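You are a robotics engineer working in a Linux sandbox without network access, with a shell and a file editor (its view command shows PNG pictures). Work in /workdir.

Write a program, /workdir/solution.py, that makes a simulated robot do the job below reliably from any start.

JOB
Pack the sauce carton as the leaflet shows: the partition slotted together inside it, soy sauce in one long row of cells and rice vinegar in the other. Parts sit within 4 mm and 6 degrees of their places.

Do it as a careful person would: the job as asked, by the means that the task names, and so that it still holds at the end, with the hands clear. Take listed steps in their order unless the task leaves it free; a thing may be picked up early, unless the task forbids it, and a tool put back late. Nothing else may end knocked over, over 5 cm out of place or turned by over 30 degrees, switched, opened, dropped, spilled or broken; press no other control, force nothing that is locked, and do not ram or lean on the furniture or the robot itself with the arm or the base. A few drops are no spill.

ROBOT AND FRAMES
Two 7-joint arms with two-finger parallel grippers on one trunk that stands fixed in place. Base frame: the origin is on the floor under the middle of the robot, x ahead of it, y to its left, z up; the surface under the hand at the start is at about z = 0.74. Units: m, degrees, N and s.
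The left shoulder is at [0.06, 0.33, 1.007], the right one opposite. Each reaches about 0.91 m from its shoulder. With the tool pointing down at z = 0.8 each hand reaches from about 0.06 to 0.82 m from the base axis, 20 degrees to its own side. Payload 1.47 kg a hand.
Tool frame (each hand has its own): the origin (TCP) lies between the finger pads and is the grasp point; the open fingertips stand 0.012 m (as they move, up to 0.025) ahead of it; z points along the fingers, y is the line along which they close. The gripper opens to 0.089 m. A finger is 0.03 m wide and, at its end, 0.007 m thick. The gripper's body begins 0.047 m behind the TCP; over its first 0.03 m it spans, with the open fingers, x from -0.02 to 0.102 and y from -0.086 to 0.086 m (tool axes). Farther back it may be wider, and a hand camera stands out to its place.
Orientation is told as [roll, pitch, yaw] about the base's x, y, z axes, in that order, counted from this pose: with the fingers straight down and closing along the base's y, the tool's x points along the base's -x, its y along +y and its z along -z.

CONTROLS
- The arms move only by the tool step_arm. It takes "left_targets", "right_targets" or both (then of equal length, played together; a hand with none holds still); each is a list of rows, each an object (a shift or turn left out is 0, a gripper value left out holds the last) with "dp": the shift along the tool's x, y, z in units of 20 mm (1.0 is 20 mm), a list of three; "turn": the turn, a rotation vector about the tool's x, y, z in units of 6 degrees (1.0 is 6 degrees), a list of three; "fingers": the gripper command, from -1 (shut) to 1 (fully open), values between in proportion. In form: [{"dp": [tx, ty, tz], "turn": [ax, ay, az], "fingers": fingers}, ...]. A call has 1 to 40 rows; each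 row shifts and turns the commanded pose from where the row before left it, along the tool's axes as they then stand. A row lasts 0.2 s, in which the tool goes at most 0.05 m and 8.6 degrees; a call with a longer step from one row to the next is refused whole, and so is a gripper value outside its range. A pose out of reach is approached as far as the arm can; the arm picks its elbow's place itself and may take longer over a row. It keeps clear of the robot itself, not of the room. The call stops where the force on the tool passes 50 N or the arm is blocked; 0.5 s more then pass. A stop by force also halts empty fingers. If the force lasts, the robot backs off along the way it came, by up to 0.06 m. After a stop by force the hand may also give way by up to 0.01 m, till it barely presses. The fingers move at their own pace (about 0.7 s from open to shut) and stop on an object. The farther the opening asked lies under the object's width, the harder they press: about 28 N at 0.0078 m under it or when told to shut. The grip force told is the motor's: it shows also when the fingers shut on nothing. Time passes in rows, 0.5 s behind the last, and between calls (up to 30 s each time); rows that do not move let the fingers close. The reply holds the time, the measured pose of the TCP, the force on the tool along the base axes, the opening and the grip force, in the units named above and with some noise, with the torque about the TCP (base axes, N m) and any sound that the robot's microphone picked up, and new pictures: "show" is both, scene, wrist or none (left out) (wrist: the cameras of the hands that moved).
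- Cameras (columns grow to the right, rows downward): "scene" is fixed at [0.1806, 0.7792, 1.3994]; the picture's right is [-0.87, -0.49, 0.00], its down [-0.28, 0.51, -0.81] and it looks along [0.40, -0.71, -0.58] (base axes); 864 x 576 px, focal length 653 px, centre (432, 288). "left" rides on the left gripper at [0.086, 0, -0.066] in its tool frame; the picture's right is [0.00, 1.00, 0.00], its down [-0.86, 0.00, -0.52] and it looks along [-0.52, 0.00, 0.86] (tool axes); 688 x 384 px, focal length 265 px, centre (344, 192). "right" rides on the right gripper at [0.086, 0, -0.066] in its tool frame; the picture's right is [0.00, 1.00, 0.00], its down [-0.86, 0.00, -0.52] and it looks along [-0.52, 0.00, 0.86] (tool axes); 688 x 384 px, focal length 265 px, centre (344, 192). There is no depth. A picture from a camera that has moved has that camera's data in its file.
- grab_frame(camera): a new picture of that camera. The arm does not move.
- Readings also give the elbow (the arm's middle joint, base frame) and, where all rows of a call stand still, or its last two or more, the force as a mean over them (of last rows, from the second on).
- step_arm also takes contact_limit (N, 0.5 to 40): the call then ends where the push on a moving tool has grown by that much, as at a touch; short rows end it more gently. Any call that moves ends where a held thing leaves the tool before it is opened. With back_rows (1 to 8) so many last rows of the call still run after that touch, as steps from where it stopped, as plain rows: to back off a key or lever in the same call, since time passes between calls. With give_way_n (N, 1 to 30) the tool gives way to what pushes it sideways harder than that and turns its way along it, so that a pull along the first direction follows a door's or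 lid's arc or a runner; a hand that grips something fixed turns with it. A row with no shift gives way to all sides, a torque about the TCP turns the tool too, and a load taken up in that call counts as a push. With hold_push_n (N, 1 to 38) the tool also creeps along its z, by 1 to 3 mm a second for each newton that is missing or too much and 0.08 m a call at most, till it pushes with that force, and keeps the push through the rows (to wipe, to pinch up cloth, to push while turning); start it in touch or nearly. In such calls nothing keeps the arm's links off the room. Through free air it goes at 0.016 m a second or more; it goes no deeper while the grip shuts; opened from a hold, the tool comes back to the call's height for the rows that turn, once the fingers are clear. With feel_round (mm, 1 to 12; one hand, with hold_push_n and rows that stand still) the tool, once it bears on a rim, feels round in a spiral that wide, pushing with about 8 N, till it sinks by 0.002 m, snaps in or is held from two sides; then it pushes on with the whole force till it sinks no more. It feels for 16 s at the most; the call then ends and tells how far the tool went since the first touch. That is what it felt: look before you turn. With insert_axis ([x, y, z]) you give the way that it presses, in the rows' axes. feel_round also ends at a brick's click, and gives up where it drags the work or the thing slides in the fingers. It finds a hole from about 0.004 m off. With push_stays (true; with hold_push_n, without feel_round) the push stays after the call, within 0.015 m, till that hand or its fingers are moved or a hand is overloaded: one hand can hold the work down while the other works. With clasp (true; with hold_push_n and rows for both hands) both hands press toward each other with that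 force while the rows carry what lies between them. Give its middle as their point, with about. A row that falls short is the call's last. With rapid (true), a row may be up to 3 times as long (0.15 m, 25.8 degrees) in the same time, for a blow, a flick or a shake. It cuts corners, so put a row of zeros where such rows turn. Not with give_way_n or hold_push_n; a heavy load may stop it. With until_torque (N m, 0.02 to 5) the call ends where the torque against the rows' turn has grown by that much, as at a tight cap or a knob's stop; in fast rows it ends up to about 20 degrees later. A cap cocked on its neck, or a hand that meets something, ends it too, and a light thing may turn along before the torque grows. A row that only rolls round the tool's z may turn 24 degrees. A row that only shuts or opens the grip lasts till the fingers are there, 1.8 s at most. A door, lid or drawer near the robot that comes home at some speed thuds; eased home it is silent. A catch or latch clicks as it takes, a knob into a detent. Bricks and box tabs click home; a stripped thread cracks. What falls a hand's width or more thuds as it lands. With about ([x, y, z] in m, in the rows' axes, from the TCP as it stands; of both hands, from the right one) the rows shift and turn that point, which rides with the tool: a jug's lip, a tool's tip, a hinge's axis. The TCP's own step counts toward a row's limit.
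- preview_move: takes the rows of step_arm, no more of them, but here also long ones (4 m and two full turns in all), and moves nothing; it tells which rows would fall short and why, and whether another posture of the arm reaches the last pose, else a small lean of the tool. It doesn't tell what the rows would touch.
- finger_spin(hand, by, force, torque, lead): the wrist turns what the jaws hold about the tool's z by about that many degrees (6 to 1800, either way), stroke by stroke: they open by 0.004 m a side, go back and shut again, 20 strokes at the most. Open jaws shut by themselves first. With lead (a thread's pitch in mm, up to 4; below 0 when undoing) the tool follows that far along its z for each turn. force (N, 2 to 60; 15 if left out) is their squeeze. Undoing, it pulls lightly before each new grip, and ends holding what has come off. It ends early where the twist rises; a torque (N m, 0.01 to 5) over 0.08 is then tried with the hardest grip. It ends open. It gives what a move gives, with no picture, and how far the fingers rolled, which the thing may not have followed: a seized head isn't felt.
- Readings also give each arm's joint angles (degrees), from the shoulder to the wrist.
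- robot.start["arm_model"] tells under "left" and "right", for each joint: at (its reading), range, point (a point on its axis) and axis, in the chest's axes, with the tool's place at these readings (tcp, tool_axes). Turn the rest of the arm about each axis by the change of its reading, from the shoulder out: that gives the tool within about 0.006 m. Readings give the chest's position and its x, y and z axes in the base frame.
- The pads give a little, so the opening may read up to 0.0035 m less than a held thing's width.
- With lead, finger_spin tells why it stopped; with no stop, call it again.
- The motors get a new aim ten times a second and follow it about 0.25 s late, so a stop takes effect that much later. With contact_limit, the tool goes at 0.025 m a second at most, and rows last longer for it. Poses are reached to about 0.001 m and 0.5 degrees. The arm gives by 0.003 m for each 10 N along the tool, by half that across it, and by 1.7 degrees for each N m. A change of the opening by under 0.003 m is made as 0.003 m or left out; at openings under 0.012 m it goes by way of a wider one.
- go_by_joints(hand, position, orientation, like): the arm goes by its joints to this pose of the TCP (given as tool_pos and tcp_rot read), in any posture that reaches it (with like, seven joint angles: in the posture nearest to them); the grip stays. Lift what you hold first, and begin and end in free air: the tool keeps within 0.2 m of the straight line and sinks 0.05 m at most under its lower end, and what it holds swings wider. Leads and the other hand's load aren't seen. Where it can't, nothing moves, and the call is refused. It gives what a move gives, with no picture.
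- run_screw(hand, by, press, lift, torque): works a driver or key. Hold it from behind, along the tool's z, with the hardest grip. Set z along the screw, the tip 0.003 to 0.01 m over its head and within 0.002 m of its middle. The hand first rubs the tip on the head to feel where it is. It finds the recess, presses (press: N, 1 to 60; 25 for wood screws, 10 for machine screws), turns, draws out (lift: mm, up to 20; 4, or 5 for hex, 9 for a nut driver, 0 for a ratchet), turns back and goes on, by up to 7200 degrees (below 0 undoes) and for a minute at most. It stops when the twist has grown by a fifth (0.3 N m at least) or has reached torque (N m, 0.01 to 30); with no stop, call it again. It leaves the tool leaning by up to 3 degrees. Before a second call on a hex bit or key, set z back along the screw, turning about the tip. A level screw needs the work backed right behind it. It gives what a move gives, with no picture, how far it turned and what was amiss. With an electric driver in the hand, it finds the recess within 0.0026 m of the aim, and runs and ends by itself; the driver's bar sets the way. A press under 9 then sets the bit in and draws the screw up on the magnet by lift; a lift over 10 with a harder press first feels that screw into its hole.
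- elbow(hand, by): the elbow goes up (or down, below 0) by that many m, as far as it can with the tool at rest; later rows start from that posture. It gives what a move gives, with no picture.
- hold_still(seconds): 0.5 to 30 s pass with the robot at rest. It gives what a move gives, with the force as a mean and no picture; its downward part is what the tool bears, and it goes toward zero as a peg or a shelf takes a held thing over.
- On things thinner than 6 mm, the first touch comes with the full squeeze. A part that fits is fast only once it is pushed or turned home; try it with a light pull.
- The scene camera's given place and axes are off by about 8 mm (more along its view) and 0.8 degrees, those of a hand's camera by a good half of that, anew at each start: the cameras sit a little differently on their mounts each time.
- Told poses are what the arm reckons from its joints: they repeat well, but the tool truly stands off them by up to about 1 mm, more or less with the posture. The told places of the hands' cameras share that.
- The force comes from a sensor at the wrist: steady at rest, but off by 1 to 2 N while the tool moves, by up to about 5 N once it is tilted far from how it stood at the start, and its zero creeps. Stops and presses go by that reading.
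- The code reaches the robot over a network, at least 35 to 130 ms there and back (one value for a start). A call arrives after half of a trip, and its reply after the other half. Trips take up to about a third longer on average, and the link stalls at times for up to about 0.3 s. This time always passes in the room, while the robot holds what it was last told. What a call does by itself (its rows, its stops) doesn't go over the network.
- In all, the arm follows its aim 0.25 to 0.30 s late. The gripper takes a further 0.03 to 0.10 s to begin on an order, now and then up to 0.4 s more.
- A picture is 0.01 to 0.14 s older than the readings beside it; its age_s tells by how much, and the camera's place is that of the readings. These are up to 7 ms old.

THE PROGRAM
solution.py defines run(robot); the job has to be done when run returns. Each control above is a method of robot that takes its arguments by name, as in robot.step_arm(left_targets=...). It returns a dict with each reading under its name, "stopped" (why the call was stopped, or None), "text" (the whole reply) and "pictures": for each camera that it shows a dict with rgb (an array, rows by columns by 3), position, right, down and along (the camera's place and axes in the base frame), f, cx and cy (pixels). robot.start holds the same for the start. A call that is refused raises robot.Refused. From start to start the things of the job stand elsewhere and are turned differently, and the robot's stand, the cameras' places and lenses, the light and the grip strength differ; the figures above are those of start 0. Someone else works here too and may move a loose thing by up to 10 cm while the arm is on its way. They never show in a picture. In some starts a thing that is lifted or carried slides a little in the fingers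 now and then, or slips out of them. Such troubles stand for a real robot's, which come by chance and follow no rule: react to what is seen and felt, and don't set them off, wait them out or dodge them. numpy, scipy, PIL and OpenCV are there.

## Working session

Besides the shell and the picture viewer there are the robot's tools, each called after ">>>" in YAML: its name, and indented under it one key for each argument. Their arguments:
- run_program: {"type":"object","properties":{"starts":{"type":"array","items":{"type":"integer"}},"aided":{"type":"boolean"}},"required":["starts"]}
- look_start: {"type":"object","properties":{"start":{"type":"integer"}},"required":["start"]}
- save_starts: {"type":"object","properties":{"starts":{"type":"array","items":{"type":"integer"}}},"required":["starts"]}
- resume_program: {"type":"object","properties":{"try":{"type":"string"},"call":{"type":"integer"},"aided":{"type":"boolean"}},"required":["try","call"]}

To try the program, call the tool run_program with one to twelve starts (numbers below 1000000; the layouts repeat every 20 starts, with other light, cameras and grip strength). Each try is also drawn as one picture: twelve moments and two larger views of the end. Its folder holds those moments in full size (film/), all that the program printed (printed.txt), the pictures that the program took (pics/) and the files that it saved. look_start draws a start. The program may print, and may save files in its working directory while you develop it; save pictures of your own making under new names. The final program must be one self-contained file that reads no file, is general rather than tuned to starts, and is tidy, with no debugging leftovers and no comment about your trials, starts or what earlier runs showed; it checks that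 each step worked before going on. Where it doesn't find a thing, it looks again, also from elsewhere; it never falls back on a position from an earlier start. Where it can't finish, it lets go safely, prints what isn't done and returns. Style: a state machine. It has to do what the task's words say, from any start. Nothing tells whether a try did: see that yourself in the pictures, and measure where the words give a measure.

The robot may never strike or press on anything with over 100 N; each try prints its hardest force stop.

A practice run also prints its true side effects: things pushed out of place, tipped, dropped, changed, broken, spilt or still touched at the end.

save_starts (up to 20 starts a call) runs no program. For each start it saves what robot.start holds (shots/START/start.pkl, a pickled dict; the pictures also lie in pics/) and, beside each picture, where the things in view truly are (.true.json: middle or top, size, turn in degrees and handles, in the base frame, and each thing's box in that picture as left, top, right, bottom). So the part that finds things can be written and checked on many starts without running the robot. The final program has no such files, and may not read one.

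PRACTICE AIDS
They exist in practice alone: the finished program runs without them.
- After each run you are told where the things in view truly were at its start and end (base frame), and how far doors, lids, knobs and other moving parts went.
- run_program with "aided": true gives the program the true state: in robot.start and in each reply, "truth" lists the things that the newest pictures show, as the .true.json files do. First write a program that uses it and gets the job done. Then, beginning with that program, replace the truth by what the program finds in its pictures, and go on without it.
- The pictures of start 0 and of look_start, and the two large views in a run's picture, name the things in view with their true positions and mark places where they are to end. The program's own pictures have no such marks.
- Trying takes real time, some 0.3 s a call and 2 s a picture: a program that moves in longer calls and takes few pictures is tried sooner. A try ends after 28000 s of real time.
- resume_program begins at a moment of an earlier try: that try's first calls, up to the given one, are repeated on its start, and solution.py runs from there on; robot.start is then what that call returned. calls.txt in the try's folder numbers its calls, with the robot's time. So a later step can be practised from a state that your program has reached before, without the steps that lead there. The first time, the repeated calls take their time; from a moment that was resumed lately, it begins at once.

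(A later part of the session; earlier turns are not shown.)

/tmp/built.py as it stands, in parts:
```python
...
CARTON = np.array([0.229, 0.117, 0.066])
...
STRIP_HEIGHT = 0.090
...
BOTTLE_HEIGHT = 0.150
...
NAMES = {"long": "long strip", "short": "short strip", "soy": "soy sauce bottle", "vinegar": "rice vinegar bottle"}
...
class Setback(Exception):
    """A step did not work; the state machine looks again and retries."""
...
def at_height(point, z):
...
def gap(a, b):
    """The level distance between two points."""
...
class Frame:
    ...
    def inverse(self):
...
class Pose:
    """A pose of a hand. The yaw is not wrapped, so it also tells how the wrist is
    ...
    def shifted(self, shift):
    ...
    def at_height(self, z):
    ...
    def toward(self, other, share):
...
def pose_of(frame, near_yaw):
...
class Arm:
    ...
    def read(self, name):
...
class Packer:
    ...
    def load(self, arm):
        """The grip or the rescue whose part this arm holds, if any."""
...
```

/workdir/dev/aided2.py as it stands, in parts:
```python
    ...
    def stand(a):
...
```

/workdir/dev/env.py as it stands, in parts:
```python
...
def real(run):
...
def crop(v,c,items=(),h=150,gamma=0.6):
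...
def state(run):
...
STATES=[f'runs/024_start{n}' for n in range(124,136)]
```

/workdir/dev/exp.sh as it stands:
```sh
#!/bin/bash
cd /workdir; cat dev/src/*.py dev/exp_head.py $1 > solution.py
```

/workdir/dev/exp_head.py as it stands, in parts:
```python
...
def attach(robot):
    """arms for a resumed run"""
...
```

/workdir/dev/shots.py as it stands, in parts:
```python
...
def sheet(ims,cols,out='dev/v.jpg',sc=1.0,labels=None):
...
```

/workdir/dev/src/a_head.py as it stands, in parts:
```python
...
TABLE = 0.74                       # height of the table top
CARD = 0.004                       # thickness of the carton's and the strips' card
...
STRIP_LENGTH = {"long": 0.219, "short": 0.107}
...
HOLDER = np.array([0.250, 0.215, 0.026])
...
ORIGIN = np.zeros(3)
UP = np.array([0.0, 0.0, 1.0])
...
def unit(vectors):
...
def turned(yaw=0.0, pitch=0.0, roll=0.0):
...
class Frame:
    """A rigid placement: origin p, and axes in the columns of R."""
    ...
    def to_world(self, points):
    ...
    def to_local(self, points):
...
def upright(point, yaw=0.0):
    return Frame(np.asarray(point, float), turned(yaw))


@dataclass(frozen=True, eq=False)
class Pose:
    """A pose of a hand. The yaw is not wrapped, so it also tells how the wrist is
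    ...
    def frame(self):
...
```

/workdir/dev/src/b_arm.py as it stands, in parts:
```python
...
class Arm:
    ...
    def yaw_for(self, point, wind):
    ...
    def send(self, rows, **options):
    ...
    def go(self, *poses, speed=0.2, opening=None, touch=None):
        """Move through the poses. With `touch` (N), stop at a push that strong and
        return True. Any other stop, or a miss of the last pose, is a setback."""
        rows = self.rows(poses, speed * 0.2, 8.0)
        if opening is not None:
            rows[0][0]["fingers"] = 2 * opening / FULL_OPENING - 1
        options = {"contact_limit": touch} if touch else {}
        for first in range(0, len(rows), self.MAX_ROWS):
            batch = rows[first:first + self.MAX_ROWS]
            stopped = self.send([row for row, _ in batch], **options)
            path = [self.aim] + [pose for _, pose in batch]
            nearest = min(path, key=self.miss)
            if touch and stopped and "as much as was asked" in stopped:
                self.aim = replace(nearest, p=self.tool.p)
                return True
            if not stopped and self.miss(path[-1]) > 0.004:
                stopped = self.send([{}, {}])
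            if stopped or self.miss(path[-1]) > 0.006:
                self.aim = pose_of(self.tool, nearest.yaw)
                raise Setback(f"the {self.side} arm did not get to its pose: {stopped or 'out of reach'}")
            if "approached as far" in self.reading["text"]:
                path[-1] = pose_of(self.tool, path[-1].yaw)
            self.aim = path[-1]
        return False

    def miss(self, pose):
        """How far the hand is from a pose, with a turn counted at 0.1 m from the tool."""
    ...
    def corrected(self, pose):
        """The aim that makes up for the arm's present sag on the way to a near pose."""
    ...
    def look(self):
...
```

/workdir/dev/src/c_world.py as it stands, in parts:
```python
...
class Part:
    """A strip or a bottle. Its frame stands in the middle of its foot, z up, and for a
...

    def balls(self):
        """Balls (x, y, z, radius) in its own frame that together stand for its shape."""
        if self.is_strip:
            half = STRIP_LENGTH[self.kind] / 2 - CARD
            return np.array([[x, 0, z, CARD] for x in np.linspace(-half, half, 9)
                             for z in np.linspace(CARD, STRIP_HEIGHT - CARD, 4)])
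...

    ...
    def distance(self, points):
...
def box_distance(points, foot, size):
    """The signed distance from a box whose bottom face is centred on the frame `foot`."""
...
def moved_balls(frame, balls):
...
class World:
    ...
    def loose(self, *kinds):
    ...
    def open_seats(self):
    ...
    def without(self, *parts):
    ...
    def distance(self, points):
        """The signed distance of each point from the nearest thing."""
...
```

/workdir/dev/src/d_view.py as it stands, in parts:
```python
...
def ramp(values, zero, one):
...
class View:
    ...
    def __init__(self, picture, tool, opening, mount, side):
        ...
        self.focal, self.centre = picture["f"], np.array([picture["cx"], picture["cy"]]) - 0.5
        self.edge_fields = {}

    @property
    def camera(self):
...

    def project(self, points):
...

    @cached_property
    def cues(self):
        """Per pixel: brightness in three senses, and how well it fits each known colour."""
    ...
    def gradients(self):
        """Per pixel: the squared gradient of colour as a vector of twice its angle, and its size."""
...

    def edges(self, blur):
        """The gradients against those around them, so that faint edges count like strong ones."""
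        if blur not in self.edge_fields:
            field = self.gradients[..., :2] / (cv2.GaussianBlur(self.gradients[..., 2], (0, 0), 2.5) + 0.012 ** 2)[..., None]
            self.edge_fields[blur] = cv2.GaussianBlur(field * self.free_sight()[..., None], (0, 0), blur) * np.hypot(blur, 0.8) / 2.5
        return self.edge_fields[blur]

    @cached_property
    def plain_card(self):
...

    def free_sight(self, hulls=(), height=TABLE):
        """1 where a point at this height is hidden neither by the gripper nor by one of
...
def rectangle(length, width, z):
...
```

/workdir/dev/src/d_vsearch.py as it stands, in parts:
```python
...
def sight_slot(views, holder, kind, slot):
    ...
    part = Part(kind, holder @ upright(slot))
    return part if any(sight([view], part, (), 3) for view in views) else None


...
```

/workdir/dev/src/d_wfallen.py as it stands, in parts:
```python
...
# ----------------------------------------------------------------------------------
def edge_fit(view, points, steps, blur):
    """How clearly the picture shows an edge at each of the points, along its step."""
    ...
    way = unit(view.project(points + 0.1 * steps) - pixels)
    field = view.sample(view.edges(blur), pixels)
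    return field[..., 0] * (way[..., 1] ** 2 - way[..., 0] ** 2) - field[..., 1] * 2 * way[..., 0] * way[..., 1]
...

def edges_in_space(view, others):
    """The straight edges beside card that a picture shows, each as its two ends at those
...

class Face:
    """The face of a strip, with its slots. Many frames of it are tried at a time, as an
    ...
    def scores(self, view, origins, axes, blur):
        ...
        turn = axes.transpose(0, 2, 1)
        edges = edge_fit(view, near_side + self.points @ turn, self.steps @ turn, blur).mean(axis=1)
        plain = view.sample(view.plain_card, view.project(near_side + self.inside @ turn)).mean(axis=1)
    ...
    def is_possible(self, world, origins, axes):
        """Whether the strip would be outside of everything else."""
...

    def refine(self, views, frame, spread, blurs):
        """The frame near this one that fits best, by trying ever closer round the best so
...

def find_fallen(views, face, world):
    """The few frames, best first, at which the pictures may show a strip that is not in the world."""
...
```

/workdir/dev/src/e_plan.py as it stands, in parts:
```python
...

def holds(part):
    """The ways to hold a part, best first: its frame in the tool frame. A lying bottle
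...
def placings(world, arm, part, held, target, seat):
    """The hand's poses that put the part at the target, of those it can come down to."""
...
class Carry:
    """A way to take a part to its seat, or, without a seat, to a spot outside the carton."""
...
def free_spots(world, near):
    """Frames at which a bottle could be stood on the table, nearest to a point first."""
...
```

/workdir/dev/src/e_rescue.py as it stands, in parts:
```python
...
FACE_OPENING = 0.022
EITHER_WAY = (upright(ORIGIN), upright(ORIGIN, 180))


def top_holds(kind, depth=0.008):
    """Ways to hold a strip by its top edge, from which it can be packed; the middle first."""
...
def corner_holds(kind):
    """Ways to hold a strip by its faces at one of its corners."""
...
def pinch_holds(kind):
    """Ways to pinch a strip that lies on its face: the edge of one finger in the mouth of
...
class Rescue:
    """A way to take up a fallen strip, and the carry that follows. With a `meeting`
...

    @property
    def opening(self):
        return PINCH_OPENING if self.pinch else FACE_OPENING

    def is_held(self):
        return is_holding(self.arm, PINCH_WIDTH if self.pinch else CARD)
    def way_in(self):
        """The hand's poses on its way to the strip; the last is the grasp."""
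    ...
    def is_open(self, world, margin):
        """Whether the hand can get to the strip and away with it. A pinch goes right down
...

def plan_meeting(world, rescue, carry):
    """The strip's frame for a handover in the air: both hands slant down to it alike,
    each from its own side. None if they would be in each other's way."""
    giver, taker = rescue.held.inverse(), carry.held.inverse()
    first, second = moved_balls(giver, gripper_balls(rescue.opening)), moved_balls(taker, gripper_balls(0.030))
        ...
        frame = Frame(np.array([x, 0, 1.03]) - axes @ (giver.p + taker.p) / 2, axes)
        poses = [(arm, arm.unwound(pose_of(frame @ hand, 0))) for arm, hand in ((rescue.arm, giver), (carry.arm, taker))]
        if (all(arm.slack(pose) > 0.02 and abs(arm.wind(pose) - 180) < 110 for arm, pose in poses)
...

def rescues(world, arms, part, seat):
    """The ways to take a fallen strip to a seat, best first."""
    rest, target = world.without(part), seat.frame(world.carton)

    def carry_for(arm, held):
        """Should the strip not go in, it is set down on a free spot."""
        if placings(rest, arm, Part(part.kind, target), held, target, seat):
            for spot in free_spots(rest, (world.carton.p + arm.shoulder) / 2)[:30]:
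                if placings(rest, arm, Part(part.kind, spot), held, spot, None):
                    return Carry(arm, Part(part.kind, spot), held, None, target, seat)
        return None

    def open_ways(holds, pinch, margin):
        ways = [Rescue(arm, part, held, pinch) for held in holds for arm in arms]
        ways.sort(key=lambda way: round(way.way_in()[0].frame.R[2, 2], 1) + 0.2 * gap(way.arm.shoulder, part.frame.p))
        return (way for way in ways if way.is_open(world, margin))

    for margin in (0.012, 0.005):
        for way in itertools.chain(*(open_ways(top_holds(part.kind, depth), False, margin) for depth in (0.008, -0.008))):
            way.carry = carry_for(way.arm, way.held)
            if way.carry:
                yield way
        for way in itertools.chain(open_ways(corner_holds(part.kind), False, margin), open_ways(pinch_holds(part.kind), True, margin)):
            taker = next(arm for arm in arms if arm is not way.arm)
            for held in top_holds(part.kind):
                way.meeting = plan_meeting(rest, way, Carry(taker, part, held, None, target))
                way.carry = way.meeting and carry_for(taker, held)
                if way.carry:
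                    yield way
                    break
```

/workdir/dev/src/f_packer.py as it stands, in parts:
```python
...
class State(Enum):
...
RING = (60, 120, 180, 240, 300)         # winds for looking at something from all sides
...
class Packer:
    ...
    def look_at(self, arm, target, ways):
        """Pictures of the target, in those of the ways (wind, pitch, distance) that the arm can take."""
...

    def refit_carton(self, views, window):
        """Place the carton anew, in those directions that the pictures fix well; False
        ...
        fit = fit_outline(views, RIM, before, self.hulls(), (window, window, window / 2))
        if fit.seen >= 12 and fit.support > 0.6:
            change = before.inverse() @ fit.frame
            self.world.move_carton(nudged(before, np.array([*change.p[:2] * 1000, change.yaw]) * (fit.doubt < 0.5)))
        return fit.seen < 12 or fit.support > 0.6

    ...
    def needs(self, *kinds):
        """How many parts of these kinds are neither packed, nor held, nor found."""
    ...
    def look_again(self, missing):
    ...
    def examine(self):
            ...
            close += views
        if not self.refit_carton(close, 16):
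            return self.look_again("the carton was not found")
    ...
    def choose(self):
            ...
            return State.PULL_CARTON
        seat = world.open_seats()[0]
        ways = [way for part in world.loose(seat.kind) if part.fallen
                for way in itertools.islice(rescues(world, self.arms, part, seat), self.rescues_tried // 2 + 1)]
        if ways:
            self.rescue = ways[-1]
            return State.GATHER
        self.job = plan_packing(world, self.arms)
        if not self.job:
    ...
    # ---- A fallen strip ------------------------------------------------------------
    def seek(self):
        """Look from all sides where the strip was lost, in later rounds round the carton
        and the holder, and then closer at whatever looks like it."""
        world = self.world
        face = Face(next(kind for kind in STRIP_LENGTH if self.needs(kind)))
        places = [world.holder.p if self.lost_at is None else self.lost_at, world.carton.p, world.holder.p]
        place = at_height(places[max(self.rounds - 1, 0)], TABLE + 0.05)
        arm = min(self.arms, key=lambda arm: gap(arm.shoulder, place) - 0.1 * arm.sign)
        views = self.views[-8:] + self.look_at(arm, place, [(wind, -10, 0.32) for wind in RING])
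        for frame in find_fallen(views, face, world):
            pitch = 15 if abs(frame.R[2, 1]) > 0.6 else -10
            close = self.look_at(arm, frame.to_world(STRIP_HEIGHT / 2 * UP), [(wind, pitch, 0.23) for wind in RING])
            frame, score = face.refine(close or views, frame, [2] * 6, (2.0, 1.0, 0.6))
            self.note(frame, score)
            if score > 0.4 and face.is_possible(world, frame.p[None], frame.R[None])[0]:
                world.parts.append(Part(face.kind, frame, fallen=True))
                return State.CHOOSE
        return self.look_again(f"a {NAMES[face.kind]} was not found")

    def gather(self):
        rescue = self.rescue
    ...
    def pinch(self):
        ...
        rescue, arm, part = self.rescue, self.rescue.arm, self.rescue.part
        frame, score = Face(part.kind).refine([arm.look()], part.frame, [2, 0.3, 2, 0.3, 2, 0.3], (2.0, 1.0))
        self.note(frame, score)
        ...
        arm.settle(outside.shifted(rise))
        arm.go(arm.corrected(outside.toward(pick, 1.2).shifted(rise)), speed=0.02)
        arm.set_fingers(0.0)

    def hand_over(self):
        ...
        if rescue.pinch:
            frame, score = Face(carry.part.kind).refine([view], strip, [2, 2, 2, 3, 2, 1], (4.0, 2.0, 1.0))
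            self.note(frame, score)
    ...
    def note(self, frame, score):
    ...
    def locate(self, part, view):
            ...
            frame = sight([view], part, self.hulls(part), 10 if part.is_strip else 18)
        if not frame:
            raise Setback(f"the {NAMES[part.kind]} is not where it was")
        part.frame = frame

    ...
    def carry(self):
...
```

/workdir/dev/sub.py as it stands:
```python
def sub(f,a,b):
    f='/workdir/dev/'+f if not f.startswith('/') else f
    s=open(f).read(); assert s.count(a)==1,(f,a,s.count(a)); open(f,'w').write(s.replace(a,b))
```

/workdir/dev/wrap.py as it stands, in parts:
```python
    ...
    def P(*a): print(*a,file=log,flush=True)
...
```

```bash
cd /workdir && python3 - <<'E'
exec(open('/workdir/dev/sub.py').read())
sub('src/d_vsearch.py','''    return part if any(sight([view], part, (), 3) for view in views) else None
''','''    nearest = sorted(views, key=lambda view: np.linalg.norm(view.camera.p - part.frame.p))[:2]
    return part if sight(nearest, part, (), 3) else None
''')
sub('src/d_view.py','''    def edges(self, blur):
        """The gradients against those around them, so that faint edges count like strong ones."""
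        if blur not in self.edge_fields:
            field = self.gradients[..., :2] / (cv2.GaussianBlur(self.gradients[..., 2], (0, 0), 2.5) + 0.012 ** 2)[..., None]
            self.edge_fields[blur] = cv2.GaussianBlur(field * self.free_sight()[..., None], (0, 0), blur) * np.hypot(blur, 0.8) / 2.5
        return self.edge_fields[blur]

''','')
s=open('/workdir/dev/src/d_view.py').read()
a=s.index('    @cached_property\n    def gradients'); b=s.index('    def free_sight')
s=s[:a]+s[b:]; s=s.replace("        self.edge_fields = {}\n",""); open('/workdir/dev/src/d_view.py','w').write(s)
s=open('/workdir/dev/src/d_wfallen.py').read()
a=s.index('def edge_fit'); b=s.index('class Face')
s=s[:a]+'''def known_lines(world):
    """The ends of the holder's slots (turned either way) and of the upper edges of things that stand."""
    boxes = world.boxes() + [(part.frame, part.size) for part in world.parts if part.is_strip]
    if world.holder:
        boxes += [(world.holder @ way @ upright(slot), np.array([STRIP_LENGTH[kind], CARD, HOLDER[2] - slot[2]]))
                  for kind, slot in HOLDER_SLOTS for way in EITHER_WAY]
    tops = [frame.to_world(rectangle(*size)) for frame, size in boxes]
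    return [(a, b) for top in tops for a, b in zip(top, np.roll(top, 1, axis=0))]


def sample(image, pixels):
    return cv2.remap(image, pixels.astype(np.float32), None, cv2.INTER_LINEAR)


class EdgeView:
    """The edges in a picture that are none of the known lines. Each pixel has its gradient
    of colour as a vector of twice the angle, measured against the gradients around it so
    that faint edges count like strong ones."""

    def __init__(self, view, known=()):
        self.view, self.camera, self.project = view, view.camera, view.project
        fine = np.log(cv2.GaussianBlur(view.rgb.astype(np.float32), (0, 0), 0.6) + 12)
        gx, gy = cv2.Scharr(fine, -1, 1, 0) / 32, cv2.Scharr(fine, -1, 0, 1) / 32
        energy, sight = (gx * gx + gy * gy).mean(axis=2), view.free_sight()
        plain = ramp(cv2.GaussianBlur(energy, (0, 0), 1.0), 0.03 ** 2, 0.012 ** 2)
        self.plain_card = ((2 * plain * view.cues["card"] - 1) * sight).astype(np.float32)
        field = np.dstack([(gx * gx - gy * gy).mean(axis=2), (2 * gx * gy).mean(axis=2)])
        field *= (sight / (cv2.GaussianBlur(energy, (0, 0), 2.5) + 0.012 ** 2))[..., None]
        for ends in known:
            if view.camera.to_local(ends)[:, 2].min() > 0.03:
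                cv2.line(field, *np.rint(view.project(np.array(ends))).astype(int), (0, 0), 4)
        self.fields = {0: field}

    def fit(self, points, steps, blur):
        """How clearly an edge shows at each of the points, along its step."""
        if blur not in self.fields:
            self.fields[blur] = cv2.GaussianBlur(self.fields[0], (0, 0), blur) * float(np.hypot(blur, 0.8) / 2.5)
        pixels = self.project(points)
        way = unit(self.project(points + 0.1 * steps) - pixels)
        field = sample(self.fields[blur], pixels)
        return field[..., 0] * (way[..., 1] ** 2 - way[..., 0] ** 2) - field[..., 1] * 2 * way[..., 0] * way[..., 1]

    def straight_edges(self, others):
        """The straight edges beside plain card, each as its two ends in space, at those
        heights at which the other pictures bear it out best."""
        grey = np.clip(110 * np.log(self.view.rgb.mean(axis=2) + 12) - 330, 0, 255).astype(np.uint8)
        lines = cv2.createLineSegmentDetector(cv2.LSD_REFINE_STD, 0.8, 0.6, 1.0).detect(grey)[0].reshape(-1, 2, 2)
        shares, spans = np.linspace(0.08, 0.92, 6)[:, None], lines[:, 1:] - lines[:, :1]
        beside = [sample(self.plain_card, lines[:, :1] + shares * spans + side * unit(spans[..., ::-1] * [1, -1])) for side in (5, -5)]
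        heights = np.array(list(itertools.product(TABLE + np.arange(0, 0.14, 0.005), repeat=2)))
        for ends in lines[(np.mean(beside, axis=2).max(axis=0) > 0.3) & (np.linalg.norm(spans[:, 0], axis=1) > 13)]:
            rays = np.column_stack([(ends - self.view.centre) / self.view.focal, np.ones(2)]) @ self.camera.R.T
            tried = self.camera.p + ((heights - self.camera.p[2]) / np.minimum(rays[:, 2], -1e-3))[..., None] * rays
            lengths = np.linalg.norm(tried[:, 1] - tried[:, 0], axis=1)
            tried = tried[(lengths > 0.025) & (lengths < STRIP_LENGTH["long"] + 0.005)]
            if len(tried):
                steps = tried[:, 1:] - tried[:, :1]
                scores = best_of([other.fit(tried[:, :1] + shares * steps, steps, 1.0).mean(axis=1) for other in others])
                if scores.max() > 0.3:
                    yield tried[scores.argmax()]


def best_of(scores, count=3):
    """The mean of the best few scores of the pictures; the others may have the thing hidden."""
    return np.sort(scores, axis=0)[-count:].mean(axis=0)


'''+s[b:]
s=s.replace("edge_fit(view, near_side","view.fit(near_side").replace("view.sample(","sample(").replace("edges_in_space(view, others)","view.straight_edges(others)")
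open('/workdir/dev/src/d_wfallen.py','w').write(s)
sub('src/e_rescue.py','EITHER_WAY = (upright(ORIGIN), upright(ORIGIN, 180))\n','')
sub('src/a_head.py','''    return Frame(np.asarray(point, float), turned(yaw))
''','''    return Frame(np.asarray(point, float), turned(yaw))


EITHER_WAY = (upright(ORIGIN), upright(ORIGIN, 180))
''')
E
cat > /tmp/t1.py <<'E'
exec(open('dev/env.py').read())
face=Face('short')
for run in STATES[int(sys.argv[1])::2]:
    S,V,W,F=state(run); t=[t for t in F if 'short' in t['name']][0]; c=np.array(t['centre'])
    t0=time.time(); E=[EdgeView(v,known_lines(W)) for v in V]; fr=find_fallen(E,face,W); 
    e=lambda f:np.linalg.norm(f.to_world(0.045*UP)-c)*1e3
    print(run[-3:],'%.0fs'%(time.time()-t0),'tilt',t['tilt'],' '.join('%.2f(%.1f)'%(best_of([face.scores(v,f.p[None],f.R[None],1.0) for v in E])[0],e(f)) for f in fr),flush=True)
E
(OMP_NUM_THREADS=1 python3 /tmp/t1.py 0 & OMP_NUM_THREADS=1 python3 /tmp/t1.py 1; wait) 2>&1 | sort
cat > /tmp/t7.py <<'E'
exec(open('dev/env.py').read())
S,V=real('runs/029_start132'); face=Face('short'); c=np.array([0.641,0.04,0.776]); E=[EdgeView(v) for v in V[133:138]]
s,f=max([face.refine(E,Frame(c-0.045*R[:,2],R),[1,1,1,5,5,5],(2.0,1.0,0.6))[::-1] for R in [turned(169+y,0,r*38) for y in (0,180) for r in (1,-1)]],key=lambda b:b[0])
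rng=np.random.default_rng(1); P=[f@upright(0.045*UP)@Frame(rng.normal(0,0.003,3),Rotation.from_rotvec(rng.normal(0,3,3),degrees=True).as_matrix())@upright(-0.045*UP) for _ in range(16)]
for sp,bl in((2,(2,1,.6)),(4,(4,2,1,.6)),(4,(6,4,2,1)),(5,(4,4,2,2,1))):
    t0=time.time(); r=[face.refine(E,p,[sp]*6,bl) for p in P]; print(sp,bl,np.sort([x[1] for x in r]).round(2),'%.2f'%((time.time()-t0)/16))
E
python3 /tmp/t7.py
```

```text
124 9s tilt 108 0.71(1.7) 0.55(1.0)
125 9s tilt 10 0.32(1.7) 0.27(121.3) 0.26(120.3)
126 9s tilt 90 0.63(1.2) 0.49(1.1)
127 8s tilt 90 0.78(1.5) 0.60(1.2)
128 9s tilt 90 0.42(0.8) 0.27(1.1)
129 7s tilt 7 
130 9s tilt 76 0.46(146.1) 0.44(153.2) 0.42(139.6)
131 10s tilt 90 0.45(2.8) 0.30(3.3)
132 9s tilt 27 0.60(1.8) 0.42(1.8)
133 10s tilt 59 0.63(0.2) 0.42(0.8)
134 9s tilt 90 0.39(0.4) 0.31(0.9)
135 11s tilt 90 0.84(1.9) 0.65(0.8) 0.35(40.1)
2 (2, 1, 0.6) [0.59 0.6  0.63 0.63 0.63 0.63 0.63 0.63 0.63 0.63 0.63 0.63 0.63 0.63 0.63 0.63] 0.06
4 (4, 2, 1, 0.6) [0.47 0.47 0.48 0.48 0.48 0.48 0.48 0.48 0.48 0.48 0.48 0.49 0.49 0.49 0.49 0.5 ] 0.08
4 (6, 4, 2, 1) [0.5  0.51 0.51 0.51 0.51 0.51 0.51 0.51 0.51 0.51 0.51 0.51 0.51 0.51 0.52 0.52] 0.08
5 (4, 4, 2, 2, 1) [0.5  0.5  0.5  0.5  0.5  0.5  0.5  0.5  0.51 0.51 0.51 0.51 0.51 0.51 0.51 0.51] 0.10
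```

```bash
cd /workdir && python3 - <<'E'
s=open('/workdir/dev/src/d_wfallen.py').read()
a=s.index('    def refine'); b=s.index('def find_fallen')
s=s[:a]+'''    def refine(self, views, frame, spread, blurs=(2.0, 1.0, 1.0, 0.6)):
        """The frame near this one that fits best, and its score. For each blur, tries close
        in on the best so far from `spread` (mm and degrees, along and about its own axes)."""
        middle, random, mean = STRIP_HEIGHT / 2 * UP, np.random.default_rng(0), np.zeros(6)
        for blur in blurs:
            scatter = np.diag(np.square(spread)) * blur / 2
            for _ in range(7):
                tried = np.vstack([mean, random.multivariate_normal(mean, scatter, 200)])
                axes = frame.R @ Rotation.from_rotvec(tried[:, 3:], degrees=True).as_matrix()
                origins = frame.to_world(middle + tried[:, :3] / 1000) - axes @ middle
                scores = best_of([self.scores(view, origins, axes, blur) for view in views])
                best = tried[np.argsort(scores)[-12:]]
                mean, scatter = best[-1], 0.3 * scatter + 0.7 * np.cov(best.T)
        return Frame(origins[scores.argmax()], axes[scores.argmax()]), scores.max()


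'''+s[b:]
open('/workdir/dev/src/d_wfallen.py','w').write(s)
E
cat > /tmp/t7.py <<'E'
exec(open('dev/env.py').read())
S,V=real('runs/029_start132'); face=Face('short'); c=np.array([0.641,0.04,0.776]); E=[EdgeView(v) for v in V[133:138]]
s,f=max([face.refine(E,Frame(c-0.045*R[:,2],R),[1,1,1,5,5,5])[::-1] for R in [turned(169+y,0,r*38) for y in (0,180) for r in (1,-1)]],key=lambda b:b[0])
rng=np.random.default_rng(1); P=[f@upright(0.045*UP)@Frame(rng.normal(0,0.004,3),Rotation.from_rotvec(rng.normal(0,4,3),degrees=True).as_matrix())@upright(-0.045*UP) for _ in range(16)]
print(s,np.round((f.to_world(0.045*UP)-c)*1e3,1),f.lean)
for sp,bl in((2,(2,1,.6)),(3,(2,1,1,.6)),(4,(2,1,1,.6)),(4,(2,2,1,1,.6)),(3,(4,2,1,1,.6))):
    t0=time.time(); r=[face.refine(E,p,[sp]*6,bl) for p in P]; print(sp,bl,np.sort([x[1] for x in r]).round(2),'%.2f'%((time.time()-t0)/16))
g=min(r,key=lambda x:x[1])[0]; print(np.round((g.to_world(0.045*UP)-c)*1e3,1),g.lean)
g=face.refine(E,f,[3]*6,(4,4))[0]
sheet([crop(V[i],c,[(h.to_world(face.points),(255,0,0))],170) for h in (f,g) for i in (133,134,136,137)],4)
E
python3 /tmp/t7.py
```

```text
0.6263348983088368 [ 0.2 -1.2  1. ] 38.67981358241848
2 (2, 1, 0.6) [0.5  0.5  0.5  0.5  0.5  0.62 0.63 0.63 0.63 0.63 0.63 0.63 0.63 0.63 0.63 0.63] 0.07
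3 (2, 1, 1, 0.6) [0.5  0.5  0.5  0.5  0.59 0.61 0.63 0.63 0.63 0.63 0.63 0.63 0.63 0.63 0.63 0.63] 0.10
4 (2, 1, 1, 0.6) [0.5  0.61 0.62 0.62 0.62 0.62 0.62 0.62 0.62 0.62 0.63 0.63 0.63 0.63 0.63 0.63] 0.09
4 (2, 2, 1, 1, 0.6) [0.62 0.62 0.62 0.62 0.62 0.62 0.62 0.62 0.62 0.62 0.63 0.63 0.63 0.63 0.63 0.63] 0.12
3 (4, 2, 1, 1, 0.6) [0.61 0.62 0.62 0.62 0.62 0.62 0.62 0.63 0.63 0.63 0.63 0.63 0.63 0.63 0.63 0.63] 0.12
[ 0.1 -1.1  1.9] 38.66849723726431
```

View /workdir/dev/v.jpg

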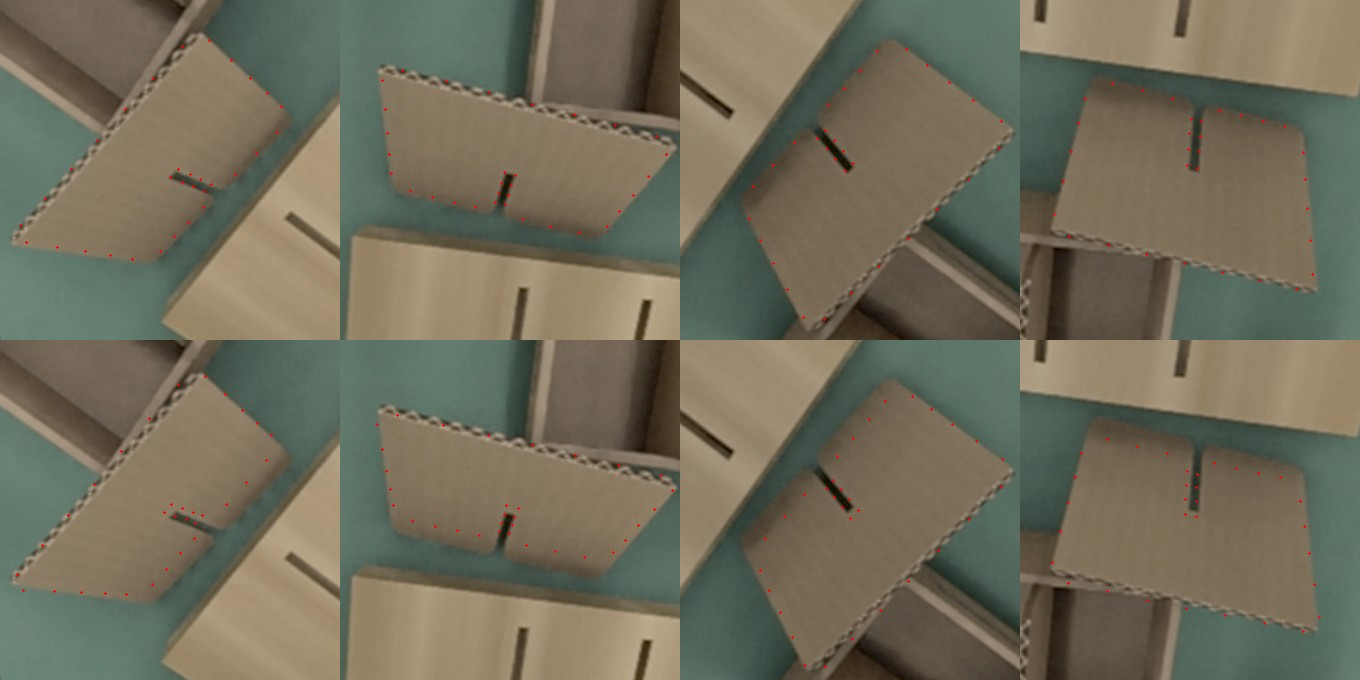

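```bash
cd /workdir && cat > /tmp/e2.py <<'E'
def run(robot):
    P(robot.start['text'][:900])
    L,R=attach(robot)
    P(L.reading['text'][:600])
    m=pickle.load(open('/workdir/shots/0/start.pkl','rb'))['arm_model']['left']; P(m['range'])
E
dev/exp.sh /tmp/e2.py; sed -n 326,335p runs/029_start132/calls.txt
```

```text
326 644.3 s step_arm
327 645.1 s step_arm
328 646.4 s step_arm
329 647.4 s step_arm
330 649.5 s hold_still
331 650.2 s step_arm
332 653.6 s step_arm
333 654.6 s step_arm
334 656.7 s hold_still
335 657.7 s step_arm
```

>>> resume_program:
  try: "029_start132"
  call: 328
  aided: true

```text
start 132: the program ran to its end; ended at 648 s after 1 calls; force stops 0; side effects: sauce holder is still touched; picture: runs/030_start132/film.png
truly, at the start (base frame, m): open sauce carton middle [0.57, -0.098, 0.773], turned -94.0 degrees; long partition strip middle [0.642, 0.208, 0.795], turned -95.0 degrees; short partition strip middle [0.577, 0.155, 0.795], turned -95.0 degrees; short partition strip middle [0.711, 0.26, 0.795], turned -95.0 degrees; short partition strip middle [0.532, 0.276, 0.795], turned -95.0 degrees; soy sauce bottle middle [0.576, -0.305, 0.815], turned 51.0 degrees; soy sauce bottle middle [0.686, -0.51, 0.815], turned -37.0 degrees; soy sauce bottle middle [0.735, -0.335, 0.815], turned -155.0 degrees; soy sauce bottle middle [0.442, 0.01, 0.815], turned 157.0 degrees; rice vinegar bottle middle [0.693, -0.106, 0.815], turned 54.0 degrees; rice vinegar bottle middle [0.483, -0.485, 0.815], turned -18.0 degrees; rice vinegar bottle middle [0.454, -0.172, 0.815], turned -19.0 degrees; rice vinegar bottle middle [0.581, -0.506, 0.815], turned 38.0 degrees; strip holder middle [0.617, 0.21, 0.753], turned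 -95.0 degrees
truly, at the end (base frame, m): open sauce carton middle [0.57, -0.096, 0.773], turned -94.0 degrees; long partition strip middle [0.569, -0.094, 0.789], turned -94.0 degrees; short partition strip middle [0.569, -0.095, 0.789], turned -4.0 degrees; short partition strip middle [0.641, 0.04, 0.776], turned 169.0 degrees; short partition strip middle [0.565, -0.151, 0.789], turned 176.0 degrees; soy sauce bottle middle [0.576, -0.305, 0.815], turned 51.0 degrees; soy sauce bottle middle [0.686, -0.51, 0.815], turned -37.0 degrees; soy sauce bottle middle [0.735, -0.335, 0.815], turned -155.0 degrees; soy sauce bottle middle [0.442, 0.01, 0.815], turned 157.0 degrees; rice vinegar bottle middle [0.693, -0.106, 0.815], turned 54.0 degrees; rice vinegar bottle middle [0.483, -0.485, 0.815], turned -18.0 degrees; rice vinegar bottle middle [0.454, -0.172, 0.815], turned -19.0 degrees; rice vinegar bottle middle [0.581, -0.506, 0.815], turned 38.0 degrees; strip holder middle [0.617, 0.21, 0.753], turned -95.0 degrees
```

```bash
cd /workdir && cat runs/030_start132/log.txt | grep -v -E '^right_|chest'
```

```text
t: 646.4
left_tool_pos: [0.5614, 0.3484, 0.7881]
left_tcp_rot: [2.3, 1.8, 99.1]
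left_ft_force: [-2.4, 7.2, 1.6]
left_moment: [0.04, -0.04, 0.19]
left_width: 0.0554
left_grasp_force: 0.1
left_joint angles: [-16.3, 23.3, 14.1, 118.9, -5.4, 40.7, -80.0]
left_elbow: [0.2199, 0.3631, 1.2559]
left joints allow a turn about the tool's z of: [130.0, -300.0]
t: 647.5
left_tool_pos: [0.5614, 0.3484, 0.788]
left_tcp_rot: [2.3, 1.8, 99.2]
left_ft_force: [-2.3, 7.3, 1.5]
left_mean force: [-2.34, 7.33, 1.5]
left_moment: [0.04, -0.02, 0.19]
left_width: 0.0554
left_grasp_force: 0.1
left_joint angles: [-16.3, 23.3, 14.0, 118.9, -5.4, 40.7, -80.0]
left_elbow: [0.2199, 0.3631, 1.2559]
[[-175.0, 175.0], [-116.0, 118.0], [-175.0, 175.0], [-3.0, 181.0], [-175.0, 175.0], [-95.0, 178.0], [-175.0, 175.0]]
```

```bash
cd /workdir && python3 - <<'E'
exec(open('/workdir/dev/sub.py').read())
sub('src/d_wfallen.py','blurs=(2.0, 1.0, 1.0, 0.6)','blurs=(2.0, 2.0, 1.0, 1.0, 0.6)')
sub('src/b_arm.py','''            if not stopped and self.miss(path[-1]) > 0.004:
                stopped = self.send([{}, {}])
            if stopped or self.miss(path[-1]) > 0.006:
                self.aim = pose_of(self.tool, nearest.yaw)
                raise Setback(f"the {self.side} arm did not get to its pose: {stopped or 'out of reach'}")
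            if "approached as far" in self.reading["text"]:
                path[-1] = pose_of(self.tool, path[-1].yaw)
            self.aim = path[-1]
''','''            fell_short = "approached as far" in self.reading["text"]
            if not stopped and self.miss(path[-1]) > 0.004:
                stopped = self.send([{}, {}])
            self.aim = pose_of(self.tool, nearest.yaw) if stopped or fell_short else path[-1]
            if stopped or self.miss(path[-1]) > 0.006:
                raise Setback(f"the {self.side} arm did not get to its pose" + (f": {stopped}" if stopped else ""))
''')
f='src/f_packer.py'
s=open('/workdir/dev/'+f).read()
a=s.index('    def seek(self)'); b=s.index('    def gather(self)')
s=s[:a]+'''    def seek(self):
        """Look from all sides where the strip was lost, in later rounds round the carton
        and the holder, and then closer at whatever looks like it."""
        world = self.world
        face = Face(next(kind for kind in STRIP_LENGTH if self.needs(kind)))
        places = [world.holder.p if self.lost_at is None else self.lost_at, world.carton.p, world.holder.p]
        place = at_height(places[max(self.rounds - 1, 0)], TABLE + 0.05)
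        arm = min(self.arms, key=lambda arm: gap(arm.shoulder, place) - 0.1 * arm.sign)
        views = self.views[-8:] + self.look_at(arm, place, [(wind, -10, 0.32) for wind in RING])
        for frame in find_fallen([EdgeView(view, known_lines(world)) for view in views], face, world):
            close = self.look_at(arm, frame.to_world(STRIP_HEIGHT / 2 * UP), [facing(arm, frame, wind) for wind in RING])
            frame, score = face.refine([EdgeView(view, known_lines(world)) for view in close or views], frame, [4] * 6)
            self.note(frame, score)
            if score > 0.35 and face.is_possible(world, frame.p[None], frame.R[None])[0]:
                world.parts.append(Part(face.kind, frame, fallen=True))
                return State.CHOOSE
        return self.look_again(f"a {NAMES[face.kind]} was not found")

'''+s[b:]
open('/workdir/dev/'+f,'w').write(s)
sub(f,'refine([arm.look()], part.frame, [2, 0.3, 2, 0.3, 2, 0.3], (2.0, 1.0))','refine([EdgeView(arm.look())], part.frame, [1.5, 0.1, 1.5, 0.1, 1.5, 0.1])')
sub(f,'refine([view], strip, [2, 2, 2, 3, 2, 1], (4.0, 2.0, 1.0))','refine([EdgeView(view)], strip, [1.5, 1.5, 1.5, 3, 2, 1])')
sub(f,'''        arm.go(arm.corrected(outside.toward(pick, 1.2).shifted(rise)), speed=0.02)
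''','''        arm.go(arm.corrected(outside.toward(pick, 1.2).shifted(rise)), speed=0.02, touch=4)
''')
sub(f,'''        seat = world.open_seats()[0]
        ways = [way for part in world.loose(seat.kind) if part.fallen
                for way in itertools.islice(rescues(world, self.arms, part, seat), self.rescues_tried // 2 + 1)]
        if ways:
            self.rescue = ways[-1]
            return State.GATHER
''','''        self.rescue = plan_rescue(world, self.arms, self.rescues_tried // 2)
        if self.rescue:
            return State.GATHER
''')
sub(f,'''    def refit_carton(self, views, window):''','''    def refit_carton(self, views, window, support=0.6):''')
sub(f,'''        if fit.seen >= 12 and fit.support > 0.6:
            change''','''        if fit.seen >= 12 and fit.support > support:
            change''')
sub(f,'return fit.seen < 12 or fit.support > 0.6','return fit.seen < 12 or fit.support > support')
sub(f,'if not self.refit_carton(close, 16):','if not self.refit_carton(close, 16, 0.4):')
sub(f,'''        if not frame:
            raise Setback(f"the {NAMES[part.kind]} does not stand where it was put")''','''        if not frame:
            self.lost_at = part.frame.p
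            raise Setback(f"the {NAMES[part.kind]} does not stand where it was put")''')
sub('src/e_plan.py','''def holds(part):''','''def facing(arm, strip, wind):
    """The way (wind, pitch, distance) to look at a strip that shows the most of its face."""
    def squareness(pitch):
        camera = Pose(ORIGIN, arm.yaw_for(strip.p, wind), pitch).frame @ arm.mount
        return abs(camera.R[:, 2] @ strip.R[:, 1])
    return wind, max((-12, 15), key=squareness), 0.23


def holds(part):''')
s=open('/workdir/dev/src/e_rescue.py').read()
a=s.index('def rescues(')
s=s[:a]+'''def rescues(world, arms, part, seat):
    """The ways to take a fallen strip to a seat, or without one to a free spot; best first."""
    rest = world.without(part)
    spots = free_spots(rest, (0.45, 0.0))
    spots.sort(key=lambda spot: -min(rest.distance(at_height(spot.p, 1.0)[None] - 0.14 * UP)[0], 0.11))

    def carry_for(arm, held):
        """Should the strip not go into its seat, it is set down on the free spot."""
        def can_place(frame, seat):
            return placings(rest, arm, Part(part.kind, frame), held, frame, seat)

        if seat and not can_place(seat.frame(world.carton), seat):
            return None
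        spot = next((spot for spot in spots[:60] if can_place(spot, None)), None)
        return spot and Carry(arm, Part(part.kind, spot), held, None, spot, seat)

    def open_ways(holds, pinch, margin):
        ways = [Rescue(arm, part, held, pinch) for held in holds for arm in arms]
        ways.sort(key=lambda way: round(way.way_in()[0].frame.R[2, 2], 1) + 0.2 * gap(way.arm.shoulder, part.frame.p))
        return (way for way in ways if way.is_open(world, margin))

    for margin in (0.012, 0.005):
        for way in itertools.chain(*(open_ways(top_holds(part.kind, depth), False, margin) for depth in (0.008, -0.008))):
            way.carry = carry_for(way.arm, way.held)
            if way.carry:
                yield way
        for way in itertools.chain(open_ways(corner_holds(part.kind), False, margin),
                                   open_ways(pinch_holds(part.kind), True, margin)):
            taker = next(arm for arm in arms if arm is not way.arm)
            for held in top_holds(part.kind):
                way.meeting = plan_meeting(rest, way, taker, held)
                way.carry = way.meeting and carry_for(taker, held)
                if way.carry:
                    yield way
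                    break


def plan_rescue(world, arms, skip):
    """The next fallen strip to take up, the highest first, passing over `skip` ways that
    have been tried. One whose turn has not come is moved only if it is at the carton."""
    seat = world.open_seats()[0]
    for part in sorted((part for part in world.parts if part.fallen), key=lambda part: -part.middle[2]):
        points = moved_balls(part.frame, part.balls())[:, :3]
        if part.kind == seat.kind or box_distance(points, world.carton, CARTON).min() < 0.03:
            ways = list(itertools.islice(rescues(world, arms, part, seat if part.kind == seat.kind else None), skip + 1))
            if ways:
                return ways[-1]
    return None


'''
s=s.replace('def plan_meeting(world, rescue, carry):','def plan_meeting(world, rescue, other_arm, held):').replace('rescue.held.inverse(), carry.held.inverse()','rescue.held.inverse(), held.inverse()').replace('(carry.arm, taker))]','(other_arm, taker))]')
open('/workdir/dev/src/e_rescue.py','w').write(s)
sub('src/c_world.py','''    def balls(self):''','''    @property
    def middle(self):
        return self.frame.to_world((STRIP_HEIGHT if self.is_strip else BOTTLE_HEIGHT) / 2 * UP)

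    def balls(self):''')
E
cat > /tmp/cfg.py <<'E'
DROP=dict(which=[range(0,4)],end=4)
E
dev/build.sh x /tmp/cfg.py
```

```text
2257 solution.py
```

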